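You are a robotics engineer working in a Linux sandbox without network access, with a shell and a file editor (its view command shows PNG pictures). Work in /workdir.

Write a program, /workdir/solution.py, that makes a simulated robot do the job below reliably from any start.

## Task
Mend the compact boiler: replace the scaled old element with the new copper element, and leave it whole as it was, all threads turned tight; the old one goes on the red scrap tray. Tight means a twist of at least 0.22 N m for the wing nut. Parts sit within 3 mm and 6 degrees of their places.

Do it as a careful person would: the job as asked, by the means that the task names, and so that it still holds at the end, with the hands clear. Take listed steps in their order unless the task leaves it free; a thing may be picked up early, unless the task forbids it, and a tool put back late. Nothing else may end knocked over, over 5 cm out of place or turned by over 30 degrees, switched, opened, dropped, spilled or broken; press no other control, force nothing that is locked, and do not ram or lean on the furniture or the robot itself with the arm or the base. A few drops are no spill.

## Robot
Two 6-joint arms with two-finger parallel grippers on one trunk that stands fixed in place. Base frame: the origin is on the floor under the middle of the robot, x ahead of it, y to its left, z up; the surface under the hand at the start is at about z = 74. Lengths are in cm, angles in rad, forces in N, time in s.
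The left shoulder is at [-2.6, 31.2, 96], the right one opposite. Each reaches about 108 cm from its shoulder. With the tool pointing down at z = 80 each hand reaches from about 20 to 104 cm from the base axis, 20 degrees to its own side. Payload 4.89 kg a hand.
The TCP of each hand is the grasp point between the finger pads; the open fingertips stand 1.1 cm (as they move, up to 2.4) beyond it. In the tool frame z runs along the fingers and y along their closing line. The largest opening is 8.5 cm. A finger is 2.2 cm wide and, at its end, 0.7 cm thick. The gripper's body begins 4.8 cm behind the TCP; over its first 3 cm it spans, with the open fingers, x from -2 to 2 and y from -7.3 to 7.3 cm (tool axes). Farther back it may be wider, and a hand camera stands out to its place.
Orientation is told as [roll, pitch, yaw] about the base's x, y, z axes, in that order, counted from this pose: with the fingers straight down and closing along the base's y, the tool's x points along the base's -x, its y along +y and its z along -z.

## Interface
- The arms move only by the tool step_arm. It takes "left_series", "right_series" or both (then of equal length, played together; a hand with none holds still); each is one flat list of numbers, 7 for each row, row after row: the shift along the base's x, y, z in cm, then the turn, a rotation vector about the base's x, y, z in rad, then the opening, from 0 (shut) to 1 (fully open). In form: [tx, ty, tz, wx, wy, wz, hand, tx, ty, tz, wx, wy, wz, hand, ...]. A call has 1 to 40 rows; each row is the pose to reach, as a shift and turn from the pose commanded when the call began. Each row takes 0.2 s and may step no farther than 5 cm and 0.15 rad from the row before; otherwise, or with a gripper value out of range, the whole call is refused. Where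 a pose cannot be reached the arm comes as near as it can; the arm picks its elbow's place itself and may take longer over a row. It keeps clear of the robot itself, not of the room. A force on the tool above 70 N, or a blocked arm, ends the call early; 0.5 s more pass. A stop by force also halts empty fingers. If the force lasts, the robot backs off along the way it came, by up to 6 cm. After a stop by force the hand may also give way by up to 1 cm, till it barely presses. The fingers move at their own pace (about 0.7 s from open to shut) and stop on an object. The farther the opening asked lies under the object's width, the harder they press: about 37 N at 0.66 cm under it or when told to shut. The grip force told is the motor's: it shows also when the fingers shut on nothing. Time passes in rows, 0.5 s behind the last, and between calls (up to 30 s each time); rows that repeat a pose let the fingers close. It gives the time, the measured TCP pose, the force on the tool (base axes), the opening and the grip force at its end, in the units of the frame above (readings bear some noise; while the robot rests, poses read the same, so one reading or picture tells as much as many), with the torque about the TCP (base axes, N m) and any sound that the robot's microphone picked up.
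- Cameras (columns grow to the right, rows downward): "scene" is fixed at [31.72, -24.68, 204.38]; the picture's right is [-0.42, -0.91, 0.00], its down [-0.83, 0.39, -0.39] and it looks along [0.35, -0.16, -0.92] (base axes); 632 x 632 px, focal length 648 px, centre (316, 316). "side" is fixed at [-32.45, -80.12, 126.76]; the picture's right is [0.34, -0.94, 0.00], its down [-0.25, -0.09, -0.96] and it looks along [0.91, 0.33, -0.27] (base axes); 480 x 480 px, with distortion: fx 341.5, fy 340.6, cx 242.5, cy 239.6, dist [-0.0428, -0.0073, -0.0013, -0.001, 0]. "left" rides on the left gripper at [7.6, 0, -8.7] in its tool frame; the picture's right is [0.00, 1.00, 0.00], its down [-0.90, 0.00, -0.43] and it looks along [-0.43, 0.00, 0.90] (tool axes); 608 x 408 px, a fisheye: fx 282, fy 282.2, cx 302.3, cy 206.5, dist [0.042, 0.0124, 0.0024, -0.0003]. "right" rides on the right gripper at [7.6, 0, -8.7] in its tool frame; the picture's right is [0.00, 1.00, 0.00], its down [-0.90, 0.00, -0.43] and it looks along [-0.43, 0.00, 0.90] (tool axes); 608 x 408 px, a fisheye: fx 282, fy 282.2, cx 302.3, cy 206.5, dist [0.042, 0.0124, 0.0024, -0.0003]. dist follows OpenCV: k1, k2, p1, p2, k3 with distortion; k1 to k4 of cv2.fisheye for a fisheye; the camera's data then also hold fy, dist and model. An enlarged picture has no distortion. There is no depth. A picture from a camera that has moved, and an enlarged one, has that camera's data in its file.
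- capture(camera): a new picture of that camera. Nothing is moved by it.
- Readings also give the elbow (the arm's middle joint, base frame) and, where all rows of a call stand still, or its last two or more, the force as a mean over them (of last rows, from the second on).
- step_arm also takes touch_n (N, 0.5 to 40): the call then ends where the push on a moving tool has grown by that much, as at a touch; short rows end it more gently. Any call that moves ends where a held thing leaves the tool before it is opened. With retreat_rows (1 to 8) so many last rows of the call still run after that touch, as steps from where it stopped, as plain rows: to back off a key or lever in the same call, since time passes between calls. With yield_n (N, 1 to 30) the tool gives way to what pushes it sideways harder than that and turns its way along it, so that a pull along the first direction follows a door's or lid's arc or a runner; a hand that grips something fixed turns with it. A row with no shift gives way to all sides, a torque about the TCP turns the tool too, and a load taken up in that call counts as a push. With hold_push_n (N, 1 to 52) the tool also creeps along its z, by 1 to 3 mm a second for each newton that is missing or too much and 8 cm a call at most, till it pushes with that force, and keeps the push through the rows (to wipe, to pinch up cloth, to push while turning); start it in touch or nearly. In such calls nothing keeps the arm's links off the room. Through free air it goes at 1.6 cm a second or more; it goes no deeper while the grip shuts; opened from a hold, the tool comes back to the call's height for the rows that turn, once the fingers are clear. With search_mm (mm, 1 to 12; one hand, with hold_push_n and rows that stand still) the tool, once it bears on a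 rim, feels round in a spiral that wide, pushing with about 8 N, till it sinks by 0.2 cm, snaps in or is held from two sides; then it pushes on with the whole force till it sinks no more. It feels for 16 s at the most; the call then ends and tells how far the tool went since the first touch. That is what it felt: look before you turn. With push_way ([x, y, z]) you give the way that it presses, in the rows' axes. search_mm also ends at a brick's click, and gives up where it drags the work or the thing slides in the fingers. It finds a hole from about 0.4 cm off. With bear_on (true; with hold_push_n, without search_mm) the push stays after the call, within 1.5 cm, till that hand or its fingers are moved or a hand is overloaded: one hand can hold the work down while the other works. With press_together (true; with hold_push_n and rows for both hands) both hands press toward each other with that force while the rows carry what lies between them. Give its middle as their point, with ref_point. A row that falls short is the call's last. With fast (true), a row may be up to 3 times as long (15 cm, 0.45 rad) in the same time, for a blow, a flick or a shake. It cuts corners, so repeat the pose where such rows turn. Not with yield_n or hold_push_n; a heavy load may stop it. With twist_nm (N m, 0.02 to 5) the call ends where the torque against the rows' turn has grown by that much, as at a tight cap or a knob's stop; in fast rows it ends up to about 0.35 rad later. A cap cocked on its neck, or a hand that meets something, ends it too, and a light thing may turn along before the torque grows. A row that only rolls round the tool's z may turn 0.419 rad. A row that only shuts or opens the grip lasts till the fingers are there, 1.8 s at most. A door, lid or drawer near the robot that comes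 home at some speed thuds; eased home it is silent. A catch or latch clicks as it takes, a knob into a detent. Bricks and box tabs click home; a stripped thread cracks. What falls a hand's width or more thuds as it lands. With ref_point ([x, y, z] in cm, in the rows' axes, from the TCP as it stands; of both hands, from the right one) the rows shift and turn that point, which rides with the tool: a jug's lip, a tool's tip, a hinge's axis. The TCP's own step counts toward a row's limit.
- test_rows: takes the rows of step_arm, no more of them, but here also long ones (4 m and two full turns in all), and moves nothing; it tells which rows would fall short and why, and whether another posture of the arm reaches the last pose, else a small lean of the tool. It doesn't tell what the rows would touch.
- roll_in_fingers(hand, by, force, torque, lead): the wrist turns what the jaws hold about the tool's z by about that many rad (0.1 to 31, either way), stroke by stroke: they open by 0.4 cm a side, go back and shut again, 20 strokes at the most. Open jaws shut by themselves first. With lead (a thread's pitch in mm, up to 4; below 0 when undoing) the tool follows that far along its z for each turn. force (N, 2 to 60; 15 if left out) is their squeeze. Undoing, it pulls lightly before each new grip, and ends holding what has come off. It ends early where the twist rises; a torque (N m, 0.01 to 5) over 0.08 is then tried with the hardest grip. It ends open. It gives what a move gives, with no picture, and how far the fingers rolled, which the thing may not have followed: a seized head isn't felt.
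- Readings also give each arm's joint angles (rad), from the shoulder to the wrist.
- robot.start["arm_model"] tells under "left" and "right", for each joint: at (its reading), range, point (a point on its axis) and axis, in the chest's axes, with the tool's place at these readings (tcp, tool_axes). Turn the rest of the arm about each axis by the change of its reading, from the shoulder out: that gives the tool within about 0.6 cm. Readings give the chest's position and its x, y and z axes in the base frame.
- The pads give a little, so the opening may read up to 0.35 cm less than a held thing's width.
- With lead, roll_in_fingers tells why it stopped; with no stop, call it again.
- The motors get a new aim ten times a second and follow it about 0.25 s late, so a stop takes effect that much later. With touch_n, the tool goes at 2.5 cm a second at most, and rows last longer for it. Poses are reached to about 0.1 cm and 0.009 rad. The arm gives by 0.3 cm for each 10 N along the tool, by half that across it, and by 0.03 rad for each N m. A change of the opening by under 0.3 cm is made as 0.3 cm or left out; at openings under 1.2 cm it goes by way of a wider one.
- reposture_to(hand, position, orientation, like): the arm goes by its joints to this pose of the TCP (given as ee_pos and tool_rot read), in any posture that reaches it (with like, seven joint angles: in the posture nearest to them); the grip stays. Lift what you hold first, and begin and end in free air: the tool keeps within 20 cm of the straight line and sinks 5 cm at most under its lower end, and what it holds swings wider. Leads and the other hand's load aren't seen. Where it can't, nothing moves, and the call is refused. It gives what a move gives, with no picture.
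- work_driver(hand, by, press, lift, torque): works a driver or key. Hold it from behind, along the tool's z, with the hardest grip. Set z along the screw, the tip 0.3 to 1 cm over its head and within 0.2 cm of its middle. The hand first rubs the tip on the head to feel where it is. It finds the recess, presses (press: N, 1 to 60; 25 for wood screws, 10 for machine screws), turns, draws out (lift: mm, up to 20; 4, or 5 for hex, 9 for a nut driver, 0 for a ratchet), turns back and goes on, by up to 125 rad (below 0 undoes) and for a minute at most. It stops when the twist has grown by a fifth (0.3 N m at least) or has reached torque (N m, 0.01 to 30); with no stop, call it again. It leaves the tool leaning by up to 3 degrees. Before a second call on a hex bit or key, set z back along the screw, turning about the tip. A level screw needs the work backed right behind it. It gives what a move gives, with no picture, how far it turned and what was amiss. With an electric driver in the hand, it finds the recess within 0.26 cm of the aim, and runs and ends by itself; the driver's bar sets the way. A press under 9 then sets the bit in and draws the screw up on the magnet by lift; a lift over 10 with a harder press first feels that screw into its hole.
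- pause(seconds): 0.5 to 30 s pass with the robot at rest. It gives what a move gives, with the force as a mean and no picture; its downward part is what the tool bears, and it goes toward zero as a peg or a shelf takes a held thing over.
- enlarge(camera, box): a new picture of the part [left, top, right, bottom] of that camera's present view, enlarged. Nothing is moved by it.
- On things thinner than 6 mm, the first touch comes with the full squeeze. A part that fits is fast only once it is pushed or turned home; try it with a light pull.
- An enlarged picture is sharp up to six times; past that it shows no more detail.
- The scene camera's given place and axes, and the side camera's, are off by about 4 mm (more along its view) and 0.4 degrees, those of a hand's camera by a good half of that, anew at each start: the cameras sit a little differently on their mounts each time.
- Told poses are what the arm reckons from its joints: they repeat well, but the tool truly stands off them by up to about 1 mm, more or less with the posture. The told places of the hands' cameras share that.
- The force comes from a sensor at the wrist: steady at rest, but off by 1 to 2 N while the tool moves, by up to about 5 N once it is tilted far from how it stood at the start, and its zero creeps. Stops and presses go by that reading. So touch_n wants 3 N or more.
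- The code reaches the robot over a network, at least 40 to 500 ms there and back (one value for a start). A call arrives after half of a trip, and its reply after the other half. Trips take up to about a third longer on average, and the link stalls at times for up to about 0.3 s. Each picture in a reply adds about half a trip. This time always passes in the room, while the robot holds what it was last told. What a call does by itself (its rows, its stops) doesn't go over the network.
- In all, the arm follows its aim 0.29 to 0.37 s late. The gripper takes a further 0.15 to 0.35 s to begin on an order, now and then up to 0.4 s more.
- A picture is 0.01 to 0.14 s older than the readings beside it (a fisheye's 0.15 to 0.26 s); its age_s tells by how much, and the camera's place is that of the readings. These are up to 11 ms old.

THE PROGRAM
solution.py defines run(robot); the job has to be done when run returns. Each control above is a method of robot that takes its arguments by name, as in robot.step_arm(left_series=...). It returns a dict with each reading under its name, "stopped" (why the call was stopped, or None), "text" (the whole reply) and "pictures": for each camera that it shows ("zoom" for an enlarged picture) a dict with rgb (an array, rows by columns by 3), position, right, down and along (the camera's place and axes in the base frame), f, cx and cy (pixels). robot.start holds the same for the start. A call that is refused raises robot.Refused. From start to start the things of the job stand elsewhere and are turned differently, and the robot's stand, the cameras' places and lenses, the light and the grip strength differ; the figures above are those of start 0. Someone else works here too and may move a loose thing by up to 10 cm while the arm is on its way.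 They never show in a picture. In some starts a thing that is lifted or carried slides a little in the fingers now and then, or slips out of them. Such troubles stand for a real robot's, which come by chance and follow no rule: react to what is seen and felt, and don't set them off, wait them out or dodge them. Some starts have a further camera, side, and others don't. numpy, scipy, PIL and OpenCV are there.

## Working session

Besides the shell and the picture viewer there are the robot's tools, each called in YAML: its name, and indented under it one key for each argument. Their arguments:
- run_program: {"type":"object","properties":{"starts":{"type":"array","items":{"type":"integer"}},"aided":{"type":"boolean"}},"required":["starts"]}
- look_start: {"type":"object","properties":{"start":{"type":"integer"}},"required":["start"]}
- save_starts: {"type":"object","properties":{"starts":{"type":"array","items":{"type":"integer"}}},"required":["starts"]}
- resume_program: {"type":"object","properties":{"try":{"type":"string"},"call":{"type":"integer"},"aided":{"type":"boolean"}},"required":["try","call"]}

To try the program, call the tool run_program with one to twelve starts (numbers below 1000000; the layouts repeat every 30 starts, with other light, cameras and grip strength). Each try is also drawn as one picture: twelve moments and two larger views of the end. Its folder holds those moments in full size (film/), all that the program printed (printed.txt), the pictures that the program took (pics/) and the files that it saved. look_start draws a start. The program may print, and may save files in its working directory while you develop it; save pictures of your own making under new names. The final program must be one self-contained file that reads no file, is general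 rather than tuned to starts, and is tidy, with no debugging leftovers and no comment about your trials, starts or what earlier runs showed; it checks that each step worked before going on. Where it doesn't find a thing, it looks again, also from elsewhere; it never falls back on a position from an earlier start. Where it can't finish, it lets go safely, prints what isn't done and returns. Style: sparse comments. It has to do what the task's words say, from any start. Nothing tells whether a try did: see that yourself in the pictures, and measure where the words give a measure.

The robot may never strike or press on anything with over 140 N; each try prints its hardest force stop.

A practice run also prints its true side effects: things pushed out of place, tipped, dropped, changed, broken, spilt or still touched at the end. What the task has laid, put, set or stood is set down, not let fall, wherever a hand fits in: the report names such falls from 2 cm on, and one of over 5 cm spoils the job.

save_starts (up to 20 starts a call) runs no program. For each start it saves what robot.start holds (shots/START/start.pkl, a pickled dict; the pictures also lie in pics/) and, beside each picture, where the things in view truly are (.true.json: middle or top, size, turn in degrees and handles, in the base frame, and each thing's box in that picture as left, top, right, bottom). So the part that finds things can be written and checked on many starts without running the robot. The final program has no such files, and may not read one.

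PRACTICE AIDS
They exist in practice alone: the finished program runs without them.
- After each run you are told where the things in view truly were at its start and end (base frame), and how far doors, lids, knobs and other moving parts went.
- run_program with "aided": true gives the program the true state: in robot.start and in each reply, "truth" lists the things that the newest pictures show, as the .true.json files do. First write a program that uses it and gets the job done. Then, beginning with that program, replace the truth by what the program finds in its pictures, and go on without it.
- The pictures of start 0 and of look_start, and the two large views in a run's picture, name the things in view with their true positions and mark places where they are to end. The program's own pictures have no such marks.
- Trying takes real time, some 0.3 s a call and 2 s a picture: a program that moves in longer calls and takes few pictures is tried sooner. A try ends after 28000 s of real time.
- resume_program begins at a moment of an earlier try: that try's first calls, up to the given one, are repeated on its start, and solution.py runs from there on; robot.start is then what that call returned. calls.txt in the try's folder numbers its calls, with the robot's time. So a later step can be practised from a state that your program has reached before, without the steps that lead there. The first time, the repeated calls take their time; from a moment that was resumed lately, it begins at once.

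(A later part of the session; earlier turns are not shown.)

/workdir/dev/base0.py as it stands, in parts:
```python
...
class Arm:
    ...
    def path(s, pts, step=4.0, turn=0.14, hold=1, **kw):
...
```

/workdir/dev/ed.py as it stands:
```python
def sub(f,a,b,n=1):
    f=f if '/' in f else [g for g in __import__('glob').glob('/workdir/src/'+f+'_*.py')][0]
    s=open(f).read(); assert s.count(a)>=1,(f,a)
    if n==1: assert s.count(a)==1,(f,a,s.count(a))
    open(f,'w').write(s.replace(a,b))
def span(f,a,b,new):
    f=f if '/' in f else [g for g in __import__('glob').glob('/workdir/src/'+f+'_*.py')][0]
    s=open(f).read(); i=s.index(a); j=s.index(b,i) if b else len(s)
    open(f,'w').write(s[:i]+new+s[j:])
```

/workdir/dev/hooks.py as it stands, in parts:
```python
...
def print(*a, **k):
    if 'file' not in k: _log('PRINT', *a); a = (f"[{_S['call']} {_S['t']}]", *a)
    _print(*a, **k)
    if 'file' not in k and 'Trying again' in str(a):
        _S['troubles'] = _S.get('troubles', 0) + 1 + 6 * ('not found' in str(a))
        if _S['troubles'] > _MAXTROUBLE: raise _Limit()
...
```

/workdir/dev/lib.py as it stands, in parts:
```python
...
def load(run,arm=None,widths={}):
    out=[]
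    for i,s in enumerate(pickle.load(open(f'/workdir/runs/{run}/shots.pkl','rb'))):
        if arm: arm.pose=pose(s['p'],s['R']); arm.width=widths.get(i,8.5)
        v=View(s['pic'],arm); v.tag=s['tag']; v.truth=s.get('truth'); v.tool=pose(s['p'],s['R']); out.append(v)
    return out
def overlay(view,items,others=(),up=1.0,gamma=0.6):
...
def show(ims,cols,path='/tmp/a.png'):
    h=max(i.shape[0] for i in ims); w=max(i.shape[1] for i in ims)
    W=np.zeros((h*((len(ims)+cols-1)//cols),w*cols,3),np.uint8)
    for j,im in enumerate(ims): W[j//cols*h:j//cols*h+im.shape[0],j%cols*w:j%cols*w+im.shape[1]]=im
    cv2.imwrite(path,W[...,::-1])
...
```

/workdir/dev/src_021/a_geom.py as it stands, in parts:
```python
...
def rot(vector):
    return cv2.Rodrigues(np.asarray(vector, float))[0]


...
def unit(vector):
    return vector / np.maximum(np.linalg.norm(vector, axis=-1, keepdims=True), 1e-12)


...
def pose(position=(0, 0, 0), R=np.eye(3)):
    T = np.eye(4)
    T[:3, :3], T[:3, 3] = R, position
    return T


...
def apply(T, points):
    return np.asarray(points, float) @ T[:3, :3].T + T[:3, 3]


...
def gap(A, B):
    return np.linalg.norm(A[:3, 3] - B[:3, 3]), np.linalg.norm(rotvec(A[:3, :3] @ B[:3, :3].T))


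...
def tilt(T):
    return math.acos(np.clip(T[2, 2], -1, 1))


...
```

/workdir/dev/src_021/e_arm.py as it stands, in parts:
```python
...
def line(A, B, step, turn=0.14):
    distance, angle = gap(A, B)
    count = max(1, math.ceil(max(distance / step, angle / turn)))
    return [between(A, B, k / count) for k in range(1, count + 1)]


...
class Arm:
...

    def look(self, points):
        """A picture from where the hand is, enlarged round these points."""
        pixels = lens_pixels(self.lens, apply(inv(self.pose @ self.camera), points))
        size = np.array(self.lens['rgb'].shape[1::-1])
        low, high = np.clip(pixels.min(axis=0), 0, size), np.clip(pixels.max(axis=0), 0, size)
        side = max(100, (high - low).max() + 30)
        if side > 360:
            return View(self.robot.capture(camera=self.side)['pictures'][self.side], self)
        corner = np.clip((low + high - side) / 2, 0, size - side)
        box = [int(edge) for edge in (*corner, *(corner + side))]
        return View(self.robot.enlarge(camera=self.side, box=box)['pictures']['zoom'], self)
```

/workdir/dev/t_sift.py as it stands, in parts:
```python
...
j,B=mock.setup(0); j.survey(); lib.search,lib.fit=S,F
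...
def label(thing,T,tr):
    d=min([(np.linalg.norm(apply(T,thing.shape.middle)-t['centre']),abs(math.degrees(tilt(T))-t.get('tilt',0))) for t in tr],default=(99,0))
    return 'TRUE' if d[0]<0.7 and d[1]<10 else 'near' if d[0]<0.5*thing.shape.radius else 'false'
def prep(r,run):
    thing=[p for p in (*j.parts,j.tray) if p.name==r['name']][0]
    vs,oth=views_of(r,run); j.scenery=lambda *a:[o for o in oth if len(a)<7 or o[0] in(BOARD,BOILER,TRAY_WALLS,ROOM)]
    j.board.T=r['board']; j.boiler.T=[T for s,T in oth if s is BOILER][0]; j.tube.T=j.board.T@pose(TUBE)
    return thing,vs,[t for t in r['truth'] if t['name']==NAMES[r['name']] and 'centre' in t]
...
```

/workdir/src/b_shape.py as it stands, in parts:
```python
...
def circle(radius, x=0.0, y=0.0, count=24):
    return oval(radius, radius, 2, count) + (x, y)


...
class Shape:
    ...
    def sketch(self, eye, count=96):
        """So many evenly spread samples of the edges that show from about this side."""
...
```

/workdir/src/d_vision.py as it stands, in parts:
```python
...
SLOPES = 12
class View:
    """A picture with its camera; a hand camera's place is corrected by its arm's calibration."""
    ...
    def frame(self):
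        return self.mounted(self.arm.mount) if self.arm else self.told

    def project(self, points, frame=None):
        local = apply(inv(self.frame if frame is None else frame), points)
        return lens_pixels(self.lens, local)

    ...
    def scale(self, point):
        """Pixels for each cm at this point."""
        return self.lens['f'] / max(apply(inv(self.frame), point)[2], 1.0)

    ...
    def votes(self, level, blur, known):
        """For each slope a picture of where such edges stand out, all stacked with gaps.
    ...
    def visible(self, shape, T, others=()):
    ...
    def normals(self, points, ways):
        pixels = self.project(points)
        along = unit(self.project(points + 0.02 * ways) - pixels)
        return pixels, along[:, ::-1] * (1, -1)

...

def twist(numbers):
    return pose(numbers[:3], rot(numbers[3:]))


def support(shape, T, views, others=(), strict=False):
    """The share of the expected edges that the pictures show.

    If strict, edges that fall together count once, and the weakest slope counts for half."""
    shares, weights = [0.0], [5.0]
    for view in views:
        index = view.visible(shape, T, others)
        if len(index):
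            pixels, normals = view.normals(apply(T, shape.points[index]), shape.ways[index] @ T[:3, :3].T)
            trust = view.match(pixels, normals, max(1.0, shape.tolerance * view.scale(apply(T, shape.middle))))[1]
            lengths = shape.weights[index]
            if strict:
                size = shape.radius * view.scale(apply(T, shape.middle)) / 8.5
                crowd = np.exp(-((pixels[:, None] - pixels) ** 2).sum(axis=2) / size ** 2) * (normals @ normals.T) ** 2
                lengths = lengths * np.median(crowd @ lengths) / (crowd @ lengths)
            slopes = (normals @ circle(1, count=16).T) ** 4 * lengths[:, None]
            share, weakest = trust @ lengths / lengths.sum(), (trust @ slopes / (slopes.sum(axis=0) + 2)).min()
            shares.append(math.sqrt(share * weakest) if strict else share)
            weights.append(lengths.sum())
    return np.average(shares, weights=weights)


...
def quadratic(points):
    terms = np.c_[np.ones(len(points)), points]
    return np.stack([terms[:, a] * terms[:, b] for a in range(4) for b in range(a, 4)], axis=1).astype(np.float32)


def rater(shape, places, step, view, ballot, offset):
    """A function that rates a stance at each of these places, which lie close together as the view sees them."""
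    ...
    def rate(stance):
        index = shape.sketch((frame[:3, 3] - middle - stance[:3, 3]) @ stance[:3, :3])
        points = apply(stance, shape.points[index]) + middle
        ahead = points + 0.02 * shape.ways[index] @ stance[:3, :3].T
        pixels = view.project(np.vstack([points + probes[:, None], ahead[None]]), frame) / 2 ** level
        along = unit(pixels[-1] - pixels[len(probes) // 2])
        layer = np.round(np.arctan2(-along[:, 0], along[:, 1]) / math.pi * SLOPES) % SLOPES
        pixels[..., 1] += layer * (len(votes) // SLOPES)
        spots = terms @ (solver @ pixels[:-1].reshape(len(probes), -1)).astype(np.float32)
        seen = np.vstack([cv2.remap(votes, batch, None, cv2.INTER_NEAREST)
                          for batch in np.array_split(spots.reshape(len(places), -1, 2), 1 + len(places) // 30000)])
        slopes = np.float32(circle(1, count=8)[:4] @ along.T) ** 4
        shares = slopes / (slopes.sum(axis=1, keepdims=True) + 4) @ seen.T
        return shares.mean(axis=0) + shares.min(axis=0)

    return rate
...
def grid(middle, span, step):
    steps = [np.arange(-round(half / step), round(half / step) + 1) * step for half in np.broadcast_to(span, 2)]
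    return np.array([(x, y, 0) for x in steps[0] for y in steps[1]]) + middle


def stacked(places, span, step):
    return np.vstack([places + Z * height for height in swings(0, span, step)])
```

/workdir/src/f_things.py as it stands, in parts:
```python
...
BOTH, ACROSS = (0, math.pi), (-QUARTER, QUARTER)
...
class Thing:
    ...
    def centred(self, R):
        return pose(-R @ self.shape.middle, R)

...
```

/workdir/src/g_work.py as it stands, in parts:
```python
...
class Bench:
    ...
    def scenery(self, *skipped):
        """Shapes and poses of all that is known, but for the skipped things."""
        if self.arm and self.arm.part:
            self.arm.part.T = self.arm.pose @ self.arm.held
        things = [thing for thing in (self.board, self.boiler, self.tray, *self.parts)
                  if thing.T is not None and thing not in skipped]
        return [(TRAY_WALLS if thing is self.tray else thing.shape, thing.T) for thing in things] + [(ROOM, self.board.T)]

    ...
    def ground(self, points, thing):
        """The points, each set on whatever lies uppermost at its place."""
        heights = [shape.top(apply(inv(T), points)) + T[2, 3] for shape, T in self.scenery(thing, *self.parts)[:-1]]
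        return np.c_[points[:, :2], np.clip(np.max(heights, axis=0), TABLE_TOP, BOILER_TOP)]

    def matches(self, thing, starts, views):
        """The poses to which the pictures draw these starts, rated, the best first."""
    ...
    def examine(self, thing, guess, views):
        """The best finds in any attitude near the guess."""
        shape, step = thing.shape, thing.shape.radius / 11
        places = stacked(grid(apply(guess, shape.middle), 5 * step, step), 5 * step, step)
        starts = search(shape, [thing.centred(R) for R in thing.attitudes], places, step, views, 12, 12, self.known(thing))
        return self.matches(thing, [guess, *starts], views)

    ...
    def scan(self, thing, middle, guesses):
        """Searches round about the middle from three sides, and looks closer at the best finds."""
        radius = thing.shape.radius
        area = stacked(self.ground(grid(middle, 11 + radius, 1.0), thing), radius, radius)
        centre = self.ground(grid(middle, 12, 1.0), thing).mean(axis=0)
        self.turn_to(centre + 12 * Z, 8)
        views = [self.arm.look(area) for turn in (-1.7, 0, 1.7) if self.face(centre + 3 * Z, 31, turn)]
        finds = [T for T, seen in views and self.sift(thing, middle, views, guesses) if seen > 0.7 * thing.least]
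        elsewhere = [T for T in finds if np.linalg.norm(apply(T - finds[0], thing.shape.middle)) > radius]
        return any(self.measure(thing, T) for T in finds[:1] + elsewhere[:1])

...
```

```bash
cd /workdir; kill -- -$(cat /tmp/bash_jobs.1000/559a87398353/pid) 2>/dev/null; cat > /tmp/t2.py <<'P'
import sys; sys.path.insert(0,'dev')
from t_sift import *
S_={(a,r['call']):(r,m) for a,r,m in pickle.load(open('/tmp/set.pkl','rb'))}
r,_=S_['021_start95',172]; thing,vs,tr=prep(r,'021_start95'); TT=Bench.examine(j,thing,r['start'],vs)[0][0]
r,_=S_['022_start95',23]; thing,vs,tr=prep(r,'022_start95'); sh=thing.shape; step=sh.radius/11
print(apply(TT,sh.middle)-apply(r['start'],sh.middle), [s for T,s in Bench.matches(j,thing,[TT],vs)])
places=stacked(grid(apply(r['start'],sh.middle),5*step,step),5*step,step)
for known in (),j.known(thing):
    rs=[rater(sh,places,step,v,functools.cache(functools.partial(v.votes,known=known)),np.zeros(3)) for v in vs]
    def sc(R):
        s=sum(f(thing.centred(R)) for f in rs); return s.max(),places[s.argmax()]-apply(TT,sh.middle)
    print('true',sc(TT[:3,:3]))
    A=[(sc(R),min(gap(pose(R=R),TT)[1],gap(pose(R=R@rot(Z*math.pi)),TT)[1]),tilt(R)) for R in thing.attitudes]
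    for a in sorted(A,key=lambda a:a[1])[:3]: print(' near',a)
    for a in sorted(A,key=lambda a:-a[0][0])[:60:8]: print(' top',a)
v=vs[1]; V=v.votes(3,0.8,j.known(thing)); h=len(V)//24; print(V.shape, step*v.scale(places.mean(0)))
show([cv2.resize(np.dstack([np.clip(128+300*V[2*k*h:(2*k+1)*h],0,255).astype(np.uint8)]*3),(380,380),interpolation=0) for k in range(0,12,2)]+[cv2.resize(overlay(v,[(sh,TT)]),(380,380)) for v in vs],4)
P
python /tmp/t2.py
```

```text
[-3.005 -2.948  0.44 ] [np.float64(0.6719212536976775), np.float64(0.6717596279068989), np.float64(0.6717373039355389), np.float64(0.3907577943812423), np.float64(0.26240650332495946)]
true (np.float32(0.19815251), array([ 0.43 ,  0.373, -1.299]))
 near ((np.float32(0.23287643), array([ 5.579,  2.948, -3.015])), np.float64(0.07107950353001882), 0.6283185307179586)
 near ((np.float32(0.17407666), array([ 5.579,  2.948, -3.015])), np.float64(0.26067886277782043), 0.9424777960769379)
 near ((np.float32(0.15071067), array([ 5.579,  2.948, -3.015])), np.float64(0.29948018378782276), 0.6283185307179586)
 top ((np.float32(0.31621465), array([7.296, 1.231, 1.276])), np.float64(2.0143244896435135), 1.2566370614359172)
 top ((np.float32(0.27928644), array([ 4.721,  2.948, -1.299])), np.float64(2.142407545462026), 2.827433388230814)
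 top ((np.float32(0.2662499), array([6.438, 2.948, 2.993])), np.float64(1.3839010785941324), 1.8849555921538759)
 top ((np.float32(0.2552084), array([ 1.288, -0.485, -3.015])), np.float64(0.6044035038704241), 1.2566370614359172)
 top ((np.float32(0.24802715), array([ 4.721,  2.948, -1.299])), np.float64(0.3924669538840522), 0.30000000000000016)
 top ((np.float32(0.24141699), array([4.721, 4.664, 1.276])), np.float64(2.8254519638670526), 2.199114857512855)
 top ((np.float32(0.23543806), array([1.288, 3.806, 2.134])), np.float64(1.5046461983511592), 1.8849555921538759)
 top ((np.float32(0.23148067), array([ 0.43 , -0.485, -4.732])), np.float64(1.7757623925157857), 1.8849555921538759)
true (np.float32(0.11417162), array([ 0.43 ,  0.373, -1.299]))
 near ((np.float32(0.11697215), array([ 0.43 , -0.485, -2.157])), np.float64(0.07107950353001882), 0.6283185307179586)
 near ((np.float32(0.08997604), array([-0.428,  0.373, -0.44 ])), np.float64(0.26067886277782043), 0.9424777960769379)
 near ((np.float32(0.09170604), array([ 0.43 ,  0.373, -3.015])), np.float64(0.29948018378782276), 0.6283185307179586)
 top ((np.float32(0.21318981), array([ 1.288,  2.089, -0.44 ])), np.float64(1.749794550153618), 1.8849555921538759)
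 top ((np.float32(0.14875138), array([6.438, 2.089, 2.134])), np.float64(1.3451511888843515), 1.8849555921538759)
 top ((np.float32(0.14284903), array([ 0.43 ,  0.373, -3.874])), np.float64(2.7592517738610596), 2.199114857512855)
 top ((np.float32(0.13583255), array([ 0.43 , -0.485, -4.732])), np.float64(2.884446062952587), 2.199114857512855)
 top ((np.float32(0.13074794), array([1.288, 3.806, 0.418])), np.float64(1.5502488517849817), 1.8849555921538759)
 top ((np.float32(0.1261333), array([3.863, 3.806, 2.993])), np.float64(2.43663193601555), 1.8849555921538759)
 top ((np.float32(0.12395856), array([4.721, 2.948, 1.276])), np.float64(1.5184996217067805), 1.5707963267948966)
 top ((np.float32(0.121859685), array([2.146, 1.231, 0.418])), np.float64(2.0094367045860433), 1.2566370614359172)
(1824, 76) 24.817606320745966
```

View /tmp/a.png

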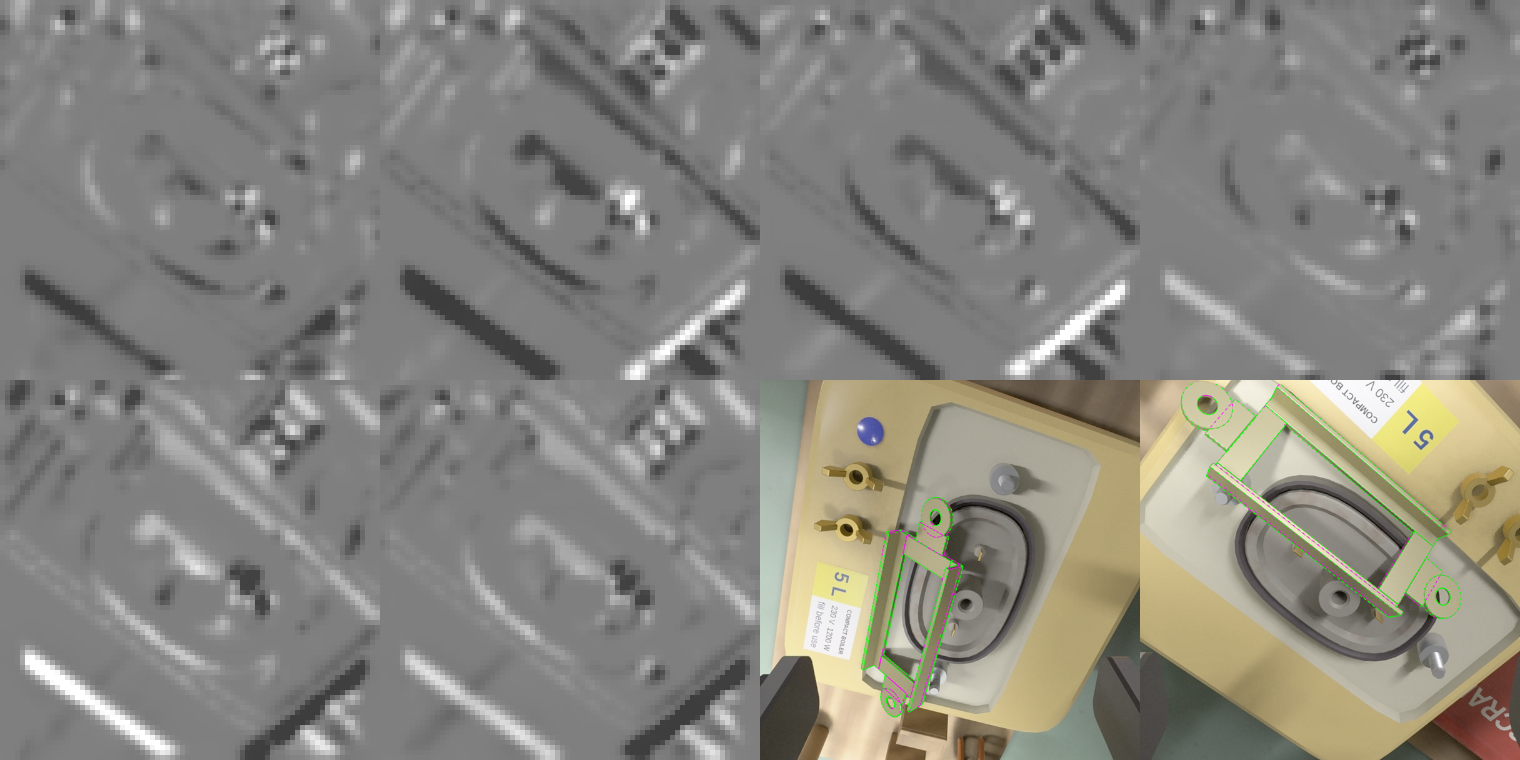

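```bash
cd /workdir; cat > dev/t_recall.py <<'P'
"""rank of the true pose among the search's candidates"""
import sys,time; sys.path.insert(0,'dev')
from t_sift import *
if sys.argv[1]=='build':
    S_=pickle.load(open('/tmp/set.pkl','rb')); pool=collections.defaultdict(list); out=[]
    for run,r,mid in S_:
        thing,vs,tr=prep(r,run)
        T=r['T']
        if r['kind']=='measure' and label(thing,T,tr)!='TRUE': T=Bench.examine(j,thing,r['start'],vs)[0][0]
        if r['kind']=='measure': pool[run[4:],r['name']].append(T)
    for run,r,mid in S_:
        thing,vs,tr=prep(r,run)
        c=[T for T in [r['T'],*pool[run[4:],r['name']]] if label(thing,T,tr)=='TRUE']
        c=sorted([(support(thing.shape,T,vs,j.scenery()),k) for k,T in enumerate(c)])and c[max([(support(thing.shape,T,vs,j.scenery()),k) for k,T in enumerate(c)])[1]]
        if len(c): out.append((run,r,mid,c))
        else: print('no truth',run,r['call'],r['name'])
    pickle.dump(out,open('/tmp/set2.pkl','wb'))
else:
    exec(os.environ.get('PATCH',''),lib.__dict__)
    S_=[x for x in pickle.load(open('/tmp/set2.pkl','rb')) if all(f in x[1]['name']+' '+x[1]['kind']+' '+x[0] for f in sys.argv[4:])]
    for run,r,mid,TT in S_[int(sys.argv[2])::int(sys.argv[3])]:
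        thing,vs,tr=prep(r,run); sh=thing.shape; step=sh.radius/11; m=apply(TT,sh.middle)
        if r['kind']=='scan': places=stacked(j.ground(grid(m+(3.3,-2.1,0),11,step),thing),6*step,2*step); places=places[places[:,2]>=74]; st=thing.standing
        else: places=stacked(grid(m+np.array([2.3,-1.4,0.6])*step,5*step,step),5*step,step); st=thing.centred
        known=j.known(thing) if lib.__dict__.get('MASK') else ()
        rs=[]
        for v in vs:
            extent=np.linalg.norm(places.mean(0)-v.frame[:3,3])/2.2; tiles=np.unique((places-places.min(0))//extent,axis=0,return_inverse=True)[1].ravel(); b=functools.cache(functools.partial(v.votes,known=known))
            rs+=[(mm,rater(sh,places[mm],step,v,b,apply(st(np.eye(3)),sh.middle))) for mm in (np.flatnonzero(tiles==t) for t in range(tiles.max()+1))]
        def ang(R): return math.acos(np.clip(R[:,2]@TT[:3,2],-1,1)) if not thing.period else min(gap(pose(R=R@rot(Z*s)),TT)[1] for s in BOTH)
        A=sorted(thing.attitudes,key=ang); rng=np.random.default_rng(0); good=-9; bad=[]
        for k,R in enumerate(A[:3]+[A[i] for i in rng.choice(len(A),min(len(A),60),False)]):
            s=np.zeros(len(places))
            for mm,f in rs: s[mm]+=f(st(R))
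            d=np.linalg.norm(places+apply(st(R),sh.middle)-m,axis=1)
            if k<3: good=max(good,s[d<2.5*step].max(initial=-9))
            elif ang(R)>0.5: bad.append(s.max())
            else: bad.append(s[d>4*step].max())
        print(run,r['call'],r['kind'],r['name'].replace(' ','_').replace('left_','').replace('right_','').replace('old_','').replace('new_',''),round(good/np.quantile(bad,0.95),2),flush=True)
P
cat > dev/recall.sh <<'P'
#!/bin/bash
cd /workdir; export OMP_NUM_THREADS=1
python dev/t_recall.py run 0 2 "$@" > /tmp/r0.txt 2>&1 & python dev/t_recall.py run 1 2 "$@" > /tmp/r1.txt 2>&1; wait
python - <<'Q'
import collections,numpy as np
D=collections.defaultdict(list)
for l in open('/tmp/r0.txt').readlines()+open('/tmp/r1.txt').readlines():
    try: a=l.split(); D[a[3],a[2]].append(float(a[4]))
    except Exception: print(l,end='')
for k,v in sorted(D.items()): print(f'{k[0]:12s}{k[1]:8s} med {np.median(v):.2f} low',*sorted(v)[:5])
Q
P
chmod +x dev/recall.sh; python dev/t_recall.py build; time dev/recall.sh
```

```text
no truth 021_start96 166 clamp frame
no truth 021_start96 172 clamp frame
clamp_frame measure  med 1.06 low 0.85 0.89 0.93 0.94 0.95
clamp_frame scan     med 0.82 low 0.51 0.64 0.74 0.82 0.82
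cover       measure  med 1.60 low 1.28 1.29 1.52 1.58 1.6
cover       scan     med 1.90 low 1.41 1.73 1.87 1.93 2.12
element     measure  med 1.73 low 1.26 1.46 1.47 1.53 1.54
element     scan     med 2.10 low 1.49 1.81 1.91 1.94 2.06
scrap_tray  measure  med 1.36 low 1.31 1.36 1.49
thermostat  measure  med 1.75 low 1.43 1.45 1.49 1.61 1.68
thermostat  scan     med 1.54 low 1.13 1.54 2.3
wing_nut    measure  med 2.10 low 1.81 1.94 2.09 2.11 2.22
wing_nut    scan     med 1.45 low 1.45
real	0m35.763s
user	0m48.718s
sys	0m2.242s
```

```bash
cd /workdir; cat > /tmp/patch.py <<'P'
def votes(self, level, blur, known):
    fine = max(level - K, 0)
    field = self.field(fine)
    field = field / (np.linalg.norm(field, axis=2, keepdims=True) + SAT)
    if known:
        mask = np.ones(field.shape[:2], np.float32)
        for shape, T in known:
            index = self.visible(shape, T, [item for item in known if item[1] is not T])
            points = apply(T, shape.points[index]); w = 0.2*shape.ways[index] @ T[:3,:3].T
            for point, a, b in zip(points, *[np.round(16 * self.project(points+s*w) / 2 ** fine).astype(int).tolist() for s in (1,-1)]):
                cv2.line(mask, a, b, 0, max(1,round(0.2 * self.scale(point) / 2 ** fine)), shift=4)
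        field = field*mask[...,None]
    for _ in range(level - fine):
        field = cv2.pyrDown(field)
    mask = np.ones(field.shape[:2], np.float32)
    for shape, T in self.hand + self.load:
        for corners in shape.corners:
            pixels = np.clip(self.project(apply(T, corners)) / 2 ** level, -4000, 4000).astype(np.int32)
            cv2.fillConvexPoly(mask, cv2.convexHull(pixels), 0)
    if RESAT: field = field / (np.linalg.norm(field, axis=2, keepdims=True) + RESAT)
    field = cv2.GaussianBlur(field * cv2.erode(mask, None)[..., None], (0, 0), blur*BL)
    layers = [np.maximum(field @ np.float32([math.cos(angle), math.sin(angle)]), -0.2)
              for angle in np.arange(SLOPES) * 2 * math.pi / SLOPES]
    clutter = cv2.GaussianBlur(np.mean(layers, axis=0), (0, 0), 4 * blur)
    return np.vstack([np.pad(layer - clutter, ((0, len(layer)), (0, 0))) for layer in layers])
View.votes = votes
K,SAT,RESAT,BL,MASK=1,2,0,1,0
P
for c in "K=1" "K=2" "K=3" "K=2;SAT=0.7" "K=2;RESAT=0.3" "K=2;MASK=1"; do echo "== $c"; PATCH="$(cat /tmp/patch.py; echo $c)" dev/recall.sh; done
```

```text
== K=1
clamp_frame measure  med 1.22 low 0.8 1.0 1.03 1.06 1.13
clamp_frame scan     med 1.00 low 0.55 0.74 0.96 1.0 1.0
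cover       measure  med 1.57 low 1.41 1.43 1.52 1.53 1.57
cover       scan     med 2.10 low 1.55 1.91 1.94 2.27 2.46
element     measure  med 1.94 low 1.46 1.48 1.51 1.61 1.63
element     scan     med 2.23 low 1.73 2.15 2.18 2.19 2.23
scrap_tray  measure  med 1.36 low 1.35 1.36 1.43
thermostat  measure  med 1.77 low 1.49 1.53 1.54 1.62 1.75
thermostat  scan     med 1.61 low 1.26 1.61 2.1
wing_nut    measure  med 2.19 low 1.81 2.01 2.15 2.23 2.5
wing_nut    scan     med 1.45 low 1.45
== K=2
clamp_frame measure  med 1.24 low 0.92 1.0 1.04 1.08 1.11
clamp_frame scan     med 1.00 low 0.54 0.76 0.93 0.97 1.0
cover       measure  med 1.48 low 1.32 1.4 1.45 1.47 1.48
cover       scan     med 2.12 low 1.64 1.71 2.1 2.14 2.32
element     measure  med 1.89 low 1.38 1.39 1.42 1.51 1.6
element     scan     med 2.23 low 1.74 2.15 2.19 2.21 2.23
scrap_tray  measure  med 1.34 low 1.33 1.34 1.49
thermostat  measure  med 1.67 low 1.52 1.55 1.58 1.63 1.64
thermostat  scan     med 1.61 low 1.26 1.61 2.1
wing_nut    measure  med 2.19 low 1.84 1.98 2.15 2.22 2.46
wing_nut    scan     med 1.45 low 1.45
== K=3
clamp_frame measure  med 1.27 low 0.9 1.06 1.07 1.09 1.13
clamp_frame scan     med 1.00 low 0.54 0.76 0.93 0.97 1.0
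cover       measure  med 1.48 low 1.27 1.33 1.46 1.47 1.48
cover       scan     med 2.12 low 1.64 1.71 2.1 2.14 2.32
element     measure  med 1.85 low 1.35 1.38 1.61 1.61 1.63
element     scan     med 2.23 low 1.74 2.15 2.19 2.21 2.23
scrap_tray  measure  med 1.40 low 1.39 1.4 1.53
thermostat  measure  med 1.78 low 1.5 1.51 1.63 1.64 1.67
thermostat  scan     med 1.61 low 1.26 1.61 2.1
wing_nut    measure  med 2.19 low 1.84 1.98 2.15 2.22 2.46
wing_nut    scan     med 1.45 low 1.45
== K=2;SAT=0.7
clamp_frame measure  med 1.28 low 0.93 1.03 1.1 1.11 1.13
clamp_frame scan     med 0.97 low 0.59 0.76 0.93 0.94 0.97
cover       measure  med 1.47 low 1.31 1.35 1.38 1.46 1.47
cover       scan     med 2.05 low 1.65 1.71 2.0 2.1 2.27
element     measure  med 1.91 low 1.37 1.4 1.43 1.47 1.47
element     scan     med 2.21 low 1.83 2.1 2.15 2.17 2.21
scrap_tray  measure  med 1.31 low 1.3 1.31 1.47
thermostat  measure  med 1.69 low 1.49 1.5 1.52 1.56 1.67
thermostat  scan     med 1.61 low 1.13 1.61 2.11
wing_nut    measure  med 2.23 low 1.72 1.97 2.17 2.3 2.48
wing_nut    scan     med 1.43 low 1.43
== K=2;RESAT=0.3
clamp_frame measure  med 1.34 low 1.04 1.11 1.14 1.14 1.15
clamp_frame scan     med 1.01 low 0.63 0.76 0.92 0.95 1.01
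cover       measure  med 1.58 low 1.41 1.46 1.49 1.5 1.58
cover       scan     med 2.09 low 1.68 1.77 2.0 2.19 2.34
element     measure  med 2.00 low 1.41 1.42 1.44 1.46 1.47
element     scan     med 2.23 low 1.92 2.07 2.09 2.21 2.22
scrap_tray  measure  med 1.27 low 1.25 1.27 1.4
thermostat  measure  med 1.86 low 1.48 1.49 1.53 1.53 1.8
thermostat  scan     med 1.60 low 1.17 1.6 2.08
wing_nut    measure  med 2.29 low 1.76 1.96 2.18 2.4 2.54
wing_nut    scan     med 1.41 low 1.41
== K=2;MASK=1
clamp_frame measure  med 1.31 low 1.11 1.12 1.14 1.2 1.22
clamp_frame scan     med 1.07 low 0.82 0.83 0.92 0.93 1.07
cover       measure  med 1.61 low 1.33 1.4 1.5 1.6 1.61
cover       scan     med 2.08 low 1.62 1.73 1.97 2.2 2.34
element     measure  med 1.94 low 1.24 1.36 1.41 1.55 1.62
element     scan     med 2.33 low 1.87 2.14 2.26 2.29 2.32
scrap_tray  measure  med 1.23 low 1.22 1.23 1.48
thermostat  measure  med 1.78 low 1.52 1.55 1.6 1.61 1.64
thermostat  scan     med 1.83 low 1.28 1.83 2.15
wing_nut    measure  med 2.19 low 1.84 2.03 2.15 2.22 2.7
wing_nut    scan     med 2.45 low 2.45
```

```bash
cd /workdir; cat >> /tmp/patch.py <<'P'
def rater(shape, places, step, view, ballot, offset):
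    frame, middle = view.frame, places.mean(axis=0)
    probes = np.array(list(itertools.product((-0.4, 0, 0.4), repeat=3))) * (np.ptp(places, axis=0) + step)
    terms, solver = quadratic(places - middle), np.linalg.pinv(quadratic(probes))
    size = step * view.scale(middle + offset)
    level = int(np.clip(round(math.log2(max(size / 3, 1))), 0, 4))
    votes = ballot(level, max(0.5, round(1.5 * size / 2 ** level) / 5))
    def rate(stance):
        index = shape.sketch((frame[:3, 3] - middle - stance[:3, 3]) @ stance[:3, :3])
        points = apply(stance, shape.points[index]) + middle
        ahead = points + 0.02 * shape.ways[index] @ stance[:3, :3].T
        pixels = view.project(np.vstack([points + probes[:, None], ahead[None]]), frame) / 2 ** level
        along = unit(pixels[-1] - pixels[len(probes) // 2])
        p = pixels[-1] * 2 ** level / size / CR
        w = 1/(np.exp(-((p[:,None]-p)**2).sum(2)) * (along@along.T)**4).sum(1)
        layer = np.round(np.arctan2(-along[:, 0], along[:, 1]) / math.pi * SLOPES) % SLOPES
        pixels[..., 1] += layer * (len(votes) // SLOPES)
        spots = terms @ (solver @ pixels[:-1].reshape(len(probes), -1)).astype(np.float32)
        seen = np.vstack([cv2.remap(votes, batch, None, cv2.INTER_NEAREST)
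                          for batch in np.array_split(spots.reshape(len(places), -1, 2), 1 + len(places) // 30000)])
        slopes = np.float32((circle(1, count=8)[:4] @ along.T) ** 4 * (w**WP/(w**WP).mean()))
        shares = slopes / (slopes.sum(axis=1, keepdims=True) + 4) @ seen.T
        return (shares.mean(axis=0) + MINW*shares.min(axis=0)) * w.mean()**NP
    return rate
K,MASK,CR,WP,NP,MINW=2,1,1.5,0,0,1
P
for c in "RESAT=0.3" "NP=0.5" "NP=1" "WP=1" "WP=1;NP=0.5" "WP=1;NP=0.5;RESAT=0.3" "WP=1;NP=0.5;RESAT=0.3;MINW=2" "WP=1;NP=0.5;RESAT=0.3;MASK=0"; do echo "== $c"; PATCH="$(cat /tmp/patch.py; echo $c)" dev/recall.sh; done
```

```text
== RESAT=0.3
clamp_frame measure  med 1.39 low 1.09 1.1 1.14 1.23 1.27
clamp_frame scan     med 1.10 low 0.73 0.82 0.93 0.94 1.1
cover       measure  med 1.60 low 1.42 1.43 1.49 1.57 1.6
cover       scan     med 2.06 low 1.66 1.84 1.92 2.2 2.33
element     measure  med 2.04 low 1.38 1.44 1.44 1.48 1.5
element     scan     med 2.30 low 2.01 2.06 2.2 2.23 2.28
scrap_tray  measure  med 1.22 low 1.22 1.22 1.44
thermostat  measure  med 1.82 low 1.48 1.49 1.52 1.53 1.73
thermostat  scan     med 1.65 low 1.18 1.65 2.09
wing_nut    measure  med 2.29 low 1.76 1.92 2.18 2.4 2.65
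wing_nut    scan     med 2.37 low 2.37
== NP=0.5
clamp_frame measure  med 1.31 low 1.11 1.12 1.14 1.2 1.22
clamp_frame scan     med 1.07 low 0.82 0.83 0.92 0.93 1.07
cover       measure  med 1.61 low 1.33 1.4 1.5 1.6 1.61
cover       scan     med 2.08 low 1.62 1.73 1.97 2.2 2.34
element     measure  med 1.94 low 1.24 1.36 1.41 1.55 1.62
element     scan     med 2.33 low 1.87 2.14 2.26 2.29 2.32
scrap_tray  measure  med 1.23 low 1.22 1.23 1.48
thermostat  measure  med 1.78 low 1.52 1.55 1.6 1.61 1.64
thermostat  scan     med 1.83 low 1.28 1.83 2.15
wing_nut    measure  med 2.19 low 1.84 2.03 2.15 2.22 2.7
wing_nut    scan     med 2.45 low 2.45
== NP=1
clamp_frame measure  med 1.31 low 1.11 1.12 1.14 1.2 1.22
clamp_frame scan     med 1.07 low 0.82 0.83 0.92 0.93 1.07
cover       measure  med 1.61 low 1.33 1.4 1.5 1.6 1.61
cover       scan     med 2.08 low 1.62 1.73 1.97 2.2 2.34
element     measure  med 1.94 low 1.24 1.36 1.41 1.55 1.62
element     scan     med 2.33 low 1.87 2.14 2.26 2.29 2.32
scrap_tray  measure  med 1.23 low 1.22 1.23 1.48
thermostat  measure  med 1.78 low 1.52 1.55 1.6 1.61 1.64
thermostat  scan     med 1.83 low 1.28 1.83 2.15
wing_nut    measure  med 2.19 low 1.84 2.03 2.15 2.22 2.7
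wing_nut    scan     med 2.45 low 2.45
== WP=1
clamp_frame measure  med 1.31 low 1.11 1.12 1.14 1.2 1.22
clamp_frame scan     med 1.07 low 0.82 0.83 0.92 0.93 1.07
cover       measure  med 1.61 low 1.33 1.4 1.5 1.6 1.61
cover       scan     med 2.08 low 1.62 1.73 1.97 2.2 2.34
element     measure  med 1.94 low 1.24 1.36 1.41 1.55 1.62
element     scan     med 2.33 low 1.87 2.14 2.26 2.29 2.32
scrap_tray  measure  med 1.23 low 1.22 1.23 1.48
thermostat  measure  med 1.78 low 1.52 1.55 1.6 1.61 1.64
thermostat  scan     med 1.83 low 1.28 1.83 2.15
wing_nut    measure  med 2.19 low 1.84 2.03 2.15 2.22 2.7
wing_nut    scan     med 2.45 low 2.45
== WP=1;NP=0.5
clamp_frame measure  med 1.31 low 1.11 1.12 1.14 1.2 1.22
clamp_frame scan     med 1.07 low 0.82 0.83 0.92 0.93 1.07
cover       measure  med 1.61 low 1.33 1.4 1.5 1.6 1.61
cover       scan     med 2.08 low 1.62 1.73 1.97 2.2 2.34
element     measure  med 1.94 low 1.24 1.36 1.41 1.55 1.62
element     scan     med 2.33 low 1.87 2.14 2.26 2.29 2.32
scrap_tray  measure  med 1.23 low 1.22 1.23 1.48
thermostat  measure  med 1.78 low 1.52 1.55 1.6 1.61 1.64
thermostat  scan     med 1.83 low 1.28 1.83 2.15
wing_nut    measure  med 2.19 low 1.84 2.03 2.15 2.22 2.7
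wing_nut    scan     med 2.45 low 2.45
== WP=1;NP=0.5;RESAT=0.3
clamp_frame measure  med 1.39 low 1.09 1.1 1.14 1.23 1.27
clamp_frame scan     med 1.10 low 0.73 0.82 0.93 0.94 1.1
cover       measure  med 1.60 low 1.42 1.43 1.49 1.57 1.6
cover       scan     med 2.06 low 1.66 1.84 1.92 2.2 2.33
element     measure  med 2.04 low 1.38 1.44 1.44 1.48 1.5
element     scan     med 2.30 low 2.01 2.06 2.2 2.23 2.28
scrap_tray  measure  med 1.22 low 1.22 1.22 1.44
thermostat  measure  med 1.82 low 1.48 1.49 1.52 1.53 1.73
thermostat  scan     med 1.65 low 1.18 1.65 2.09
wing_nut    measure  med 2.29 low 1.76 1.92 2.18 2.4 2.65
wing_nut    scan     med 2.37 low 2.37
== WP=1;NP=0.5;RESAT=0.3;MINW=2
clamp_frame measure  med 1.39 low 1.09 1.1 1.14 1.23 1.27
clamp_frame scan     med 1.10 low 0.73 0.82 0.93 0.94 1.1
cover       measure  med 1.60 low 1.42 1.43 1.49 1.57 1.6
cover       scan     med 2.06 low 1.66 1.84 1.92 2.2 2.33
element     measure  med 2.04 low 1.38 1.44 1.44 1.48 1.5
element     scan     med 2.30 low 2.01 2.06 2.2 2.23 2.28
scrap_tray  measure  med 1.22 low 1.22 1.22 1.44
thermostat  measure  med 1.82 low 1.48 1.49 1.52 1.53 1.73
thermostat  scan     med 1.65 low 1.18 1.65 2.09
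wing_nut    measure  med 2.29 low 1.76 1.92 2.18 2.4 2.65
wing_nut    scan     med 2.37 low 2.37
== WP=1;NP=0.5;RESAT=0.3;MASK=0
clamp_frame measure  med 1.34 low 1.04 1.11 1.14 1.14 1.15
clamp_frame scan     med 1.01 low 0.63 0.76 0.92 0.95 1.01
cover       measure  med 1.58 low 1.41 1.46 1.49 1.5 1.58
cover       scan     med 2.09 low 1.68 1.77 2.0 2.19 2.34
element     measure  med 2.00 low 1.41 1.42 1.44 1.46 1.47
element     scan     med 2.23 low 1.92 2.07 2.09 2.21 2.22
scrap_tray  measure  med 1.27 low 1.25 1.27 1.4
thermostat  measure  med 1.86 low 1.48 1.49 1.53 1.53 1.8
thermostat  scan     med 1.60 low 1.17 1.6 2.08
wing_nut    measure  med 2.29 low 1.76 1.96 2.18 2.4 2.54
wing_nut    scan     med 1.41 low 1.41
```

```bash
cd /workdir; sed -i 's/rs+=\[(mm,rater(/rs+=[(mm,lib.rater(/' dev/t_recall.py; sed -i "s|^for k,v in sorted(D.items()).*|print(' \| '.join(f'{k[0][-5:]} {k[1][0]} {np.median(v):.2f}/{min(v):.2f}' for k,v in sorted(D.items())))|" dev/recall.sh; for c in "NP=0" "NP=0.5" "NP=1" "WP=1" "WP=1;NP=0.5" "WP=1;NP=1" "WP=1;NP=0.5;RESAT=0.3" "WP=1;NP=0.5;MINW=2" "WP=1;NP=0.5;MASK=0" "WP=1;NP=0.5;BL=0.7" "WP=1;NP=0.5;BL=1.4"; do echo "== $c"; PATCH="$(cat /tmp/patch.py; echo $c)" dev/recall.sh; done
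```

```text
== NP=0
frame m 1.31/1.11 | frame s 1.07/0.82 | cover m 1.61/1.33 | cover s 2.08/1.62 | ement m 1.94/1.24 | ement s 2.33/1.87 | _tray m 1.23/1.22 | ostat m 1.78/1.52 | ostat s 1.83/1.28 | g_nut m 2.19/1.84 | g_nut s 2.45/2.45
== NP=0.5
frame m 1.45/1.12 | frame s 1.12/0.77 | cover m 1.70/1.47 | cover s 2.08/1.77 | ement m 1.92/1.32 | ement s 2.34/1.96 | _tray m 1.24/1.23 | ostat m 1.86/1.44 | ostat s 1.80/1.32 | g_nut m 2.21/1.98 | g_nut s 2.44/2.44
== NP=1
frame m 1.48/1.12 | frame s 1.11/0.73 | cover m 1.76/1.58 | cover s 2.06/1.76 | ement m 1.90/1.28 | ement s 2.37/2.07 | _tray m 1.24/1.24 | ostat m 1.94/1.30 | ostat s 1.74/1.32 | g_nut m 2.24/1.86 | g_nut s 2.44/2.44
== WP=1
frame m 1.41/1.09 | frame s 1.17/0.86 | cover m 1.73/1.34 | cover s 2.09/1.42 | ement m 1.89/1.12 | ement s 2.51/2.06 | _tray m 1.25/1.25 | ostat m 1.81/1.30 | ostat s 1.74/1.68 | g_nut m 2.15/1.77 | g_nut s 2.31/2.31
== WP=1;NP=0.5
frame m 1.62/1.19 | frame s 1.29/0.91 | cover m 1.79/1.48 | cover s 2.16/1.65 | ement m 1.94/1.13 | ement s 2.47/2.19 | _tray m 1.26/1.25 | ostat m 1.85/1.19 | ostat s 1.79/1.64 | g_nut m 2.17/1.81 | g_nut s 2.42/2.42
== WP=1;NP=1
frame m 1.62/1.21 | frame s 1.27/0.87 | cover m 1.89/1.63 | cover s 2.18/1.75 | ement m 1.92/1.15 | ement s 2.46/2.23 | _tray m 1.26/1.26 | ostat m 1.91/1.18 | ostat s 1.82/1.60 | g_nut m 2.17/1.81 | g_nut s 2.51/2.51
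== WP=1;NP=0.5;RESAT=0.3
frame m 1.63/1.27 | frame s 1.24/0.86 | cover m 1.76/1.46 | cover s 2.19/1.66 | ement m 1.97/1.22 | ement s 2.42/2.13 | _tray m 1.24/1.23 | ostat m 1.85/1.24 | ostat s 1.64/1.62 | g_nut m 2.20/1.92 | g_nut s 2.33/2.33
== WP=1;NP=0.5;MINW=2
Still running in the background as job /tmp/bash_jobs.1000/86eccc4c1b75 (pid 6687).
```

```bash
cd /workdir; sleep 240; cat /tmp/bash_jobs.1000/86eccc4c1b75/stdout | tail -8; sed -n '/def votes/,/def visible/p' src/d_vision.py
```

```text
frame m 1.63/1.27 | frame s 1.24/0.86 | cover m 1.76/1.46 | cover s 2.19/1.66 | ement m 1.97/1.22 | ement s 2.42/2.13 | _tray m 1.24/1.23 | ostat m 1.85/1.24 | ostat s 1.64/1.62 | g_nut m 2.20/1.92 | g_nut s 2.33/2.33
== WP=1;NP=0.5;MINW=2
frame m 1.62/1.13 | frame s 1.13/0.83 | cover m 1.82/1.48 | cover s 2.19/1.65 | ement m 1.98/1.09 | ement s 2.62/2.24 | _tray m 1.27/1.26 | ostat m 1.92/1.15 | ostat s 1.80/1.60 | g_nut m 2.27/1.92 | g_nut s 2.49/2.49
== WP=1;NP=0.5;MASK=0
frame m 1.44/1.00 | frame s 1.10/0.57 | cover m 1.72/1.47 | cover s 2.17/1.67 | ement m 1.95/1.33 | ement s 2.41/2.12 | _tray m 1.39/1.38 | ostat m 1.83/1.22 | ostat s 1.76/1.62 | g_nut m 2.21/1.81 | g_nut s 1.49/1.49
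== WP=1;NP=0.5;BL=0.7
frame m 1.65/1.15 | frame s 1.26/0.94 | cover m 1.80/1.46 | cover s 2.27/1.64 | ement m 1.98/1.21 | ement s 2.52/2.25 | _tray m 1.23/1.23 | ostat m 1.91/1.33 | ostat s 1.90/1.78 | g_nut m 2.26/1.78 | g_nut s 2.47/2.47
== WP=1;NP=0.5;BL=1.4
    def votes(self, level, blur, known):
        """For each slope a picture of where such edges stand out, all stacked with gaps.

        The hand, its load and the edges of the known things are left out."""
        field = self.field(level)
        mask = np.ones(field.shape[:2], np.float32)
        for shape, T in self.hand + self.load:
            for corners in shape.corners:
                pixels = np.clip(self.project(apply(T, corners)) / 2 ** level, -4000, 4000).astype(np.int32)
                cv2.fillConvexPoly(mask, cv2.convexHull(pixels), 0)
        mask = cv2.erode(mask, None)
        for shape, T in known:
            points = apply(T, shape.points[self.visible(shape, T, [item for item in known if item[1] is not T])])
            for point, pixel in zip(points, np.round(16 * self.project(points) / 2 ** level).astype(int).tolist()):
                cv2.circle(mask, pixel, round(16 * 0.25 * self.scale(point) / 2 ** level), 0, -1, shift=4)
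        field = field * (mask / (np.linalg.norm(field, axis=2) + 2))[..., None]
        field = cv2.GaussianBlur(field, (0, 0), blur)
        layers = [np.maximum(field @ np.float32([math.cos(angle), math.sin(angle)]), -0.2)
                  for angle in np.arange(SLOPES) * 2 * math.pi / SLOPES]
        clutter = cv2.GaussianBlur(np.mean(layers, axis=0), (0, 0), 4 * blur)
        return np.vstack([np.pad(layer - clutter, ((0, len(layer)), (0, 0))) for layer in layers])

    def visible(self, shape, T, others=()):
```

```bash
cd /workdir; PYTHONPATH=dev python - <<'P'
from ed import *
span('d',"""        field = self.field(level)
        mask = np.ones""","""        layers = [np.maximum""","""        fine = max(level - 2, 0)
        field = self.field(fine)
        mask = np.ones(field.shape[:2], np.float32)

        def drawn(T, points):
            return np.clip(16 * self.project(apply(T, points)) / 2 ** fine, -30000, 30000).astype(np.int32)

        for shape, T in self.hand + self.load:
            for corners in shape.corners:
                cv2.fillConvexPoly(mask, cv2.convexHull(drawn(T, corners)), 0, shift=4)
        mask = cv2.erode(mask, None, iterations=2 ** (level - fine))
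        for shape, T in known:
            index = self.visible(shape, T, [other for other in known if other[1] is not T])
            ends = drawn(T, shape.points[index, None] + shape.ways[index, None] * [[-0.2], [0.2]])
            width = np.clip(round(0.2 * self.scale(apply(T, shape.middle)) / 2 ** fine), 1, 5)
            cv2.polylines(mask, list(ends), False, 0, int(width), shift=4)
        field = field * (mask / (np.linalg.norm(field, axis=2) + 2))[..., None]
        for _ in range(level - fine):
            field = cv2.pyrDown(field)
        field = cv2.GaussianBlur(field, (0, 0), blur)
""")
sub('d',"""                crowd = np.exp(-((pixels[:, None] - pixels) ** 2).sum(axis=2) / size ** 2) * (normals @ normals.T) ** 2
                lengths = lengths * np.median(crowd @ lengths) / (crowd @ lengths)
""","""                crowd = overlaps(pixels / size, normals) @ lengths
                lengths = lengths * np.median(crowd) / crowd
""")
sub('d',"""def twist(numbers):""","""def overlaps(points, ways):
    \"\"\"For each pair of edge samples, how nearly they fall together.\"\"\"
    return np.exp(-((points[:, None] - points) ** 2).sum(axis=2)) * (ways @ ways.T) ** 2


def twist(numbers):""")
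sub('d',"round(1.5 * size / 2 ** level) / 5","round(1.3 * size / 2 ** level) / 5")
sub('d',"""        layer = np.round(np.arctan2""","""        rarity = 1 / overlaps(pixels[-1] * 2 ** level / (1.5 * size), along).sum(axis=1)
        layer = np.round(np.arctan2""")
sub('d',"""        slopes = np.float32(circle(1, count=8)[:4] @ along.T) ** 4
        shares = slopes / (slopes.sum(axis=1, keepdims=True) + 4) @ seen.T
        return shares.mean(axis=0) + shares.min(axis=0)
""","""        slopes = np.float32((circle(1, count=8)[:4] @ along.T) ** 4 * (rarity / rarity.mean()) ** 0.7)
        shares = slopes / (slopes.sum(axis=1, keepdims=True) + 4) @ seen.T
        return (shares.mean(axis=0) + shares.min(axis=0)) * math.sqrt(rarity.mean())
""")
sub('e',"""    def look(self, points):
        \"\"\"A picture from where the hand is, enlarged round these points.\"\"\"""","""    def look(self, points, widest=np.inf):
        \"\"\"A picture from where the hand is, enlarged round these points.\"\"\"""")
sub('e',"side = max(100, (high - low).max() + 30)","side = np.clip((high - low).max() + 30, 100, widest)")
sub('g',"self.arm.look(area)","self.arm.look(area, 350)")
P
sed -i "s/if lib.__dict__.get('MASK') else/if lib.__dict__.get('MASK',1) else/" dev/t_recall.py; dev/recall.sh; cat dev/t_survey.py; ls shots
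```

```text
frame m 1.58/1.23 | frame s 1.17/0.82 | cover m 1.72/1.50 | cover s 2.05/1.66 | ement m 1.92/1.26 | ement s 2.50/2.25 | _tray m 1.26/1.23 | ostat m 1.92/1.40 | ostat s 1.76/1.59 | g_nut m 2.25/1.90 | g_nut s 2.60/2.60
import sys,time; sys.path.insert(0,'dev')
from mock import *
for f in sorted(glob.glob('runs/011_start*/home.pkl')):
    n=int(re.search(r'start(\d+)',f)[1]); H=pickle.load(open(f,'rb')); tr=truths(n)
    B=flat(*tr['service cover']['centre'][:2],0,math.radians(tr['service cover']['yaw']+90))
    pics=H if isinstance(H,dict) else None
    out=[]
    for cam,p in pics.items():
        p=p.get('pictures',{cam:p}).get(cam,p) if 'rgb' not in p else p
        t=time.time(); view=View(p); stances=[flat(0,0,0,yaw) for yaw in np.arange(-1,.8,.06)]
        fs=[fit(BENCH,T,[view],[2,2,.4,0,0,.06],2.0) for T in search(BENCH,stances,grid((85,0,0),(24,54),1.5),1.5,[view],6)]
        T,s=best(fs); wrong=max([s for T,s in fs if gap(T,B)[0]>4],default=0)
        out.append(f"{cam} {s:.2f}/{wrong:.2f} e{gap(T,B)[0]:.1f} {time.time()-t:.0f}s")
    print(n,' | '.join(out))
0
1
10
11
12
13
14
2
3
4
5
6
7
8
9
```

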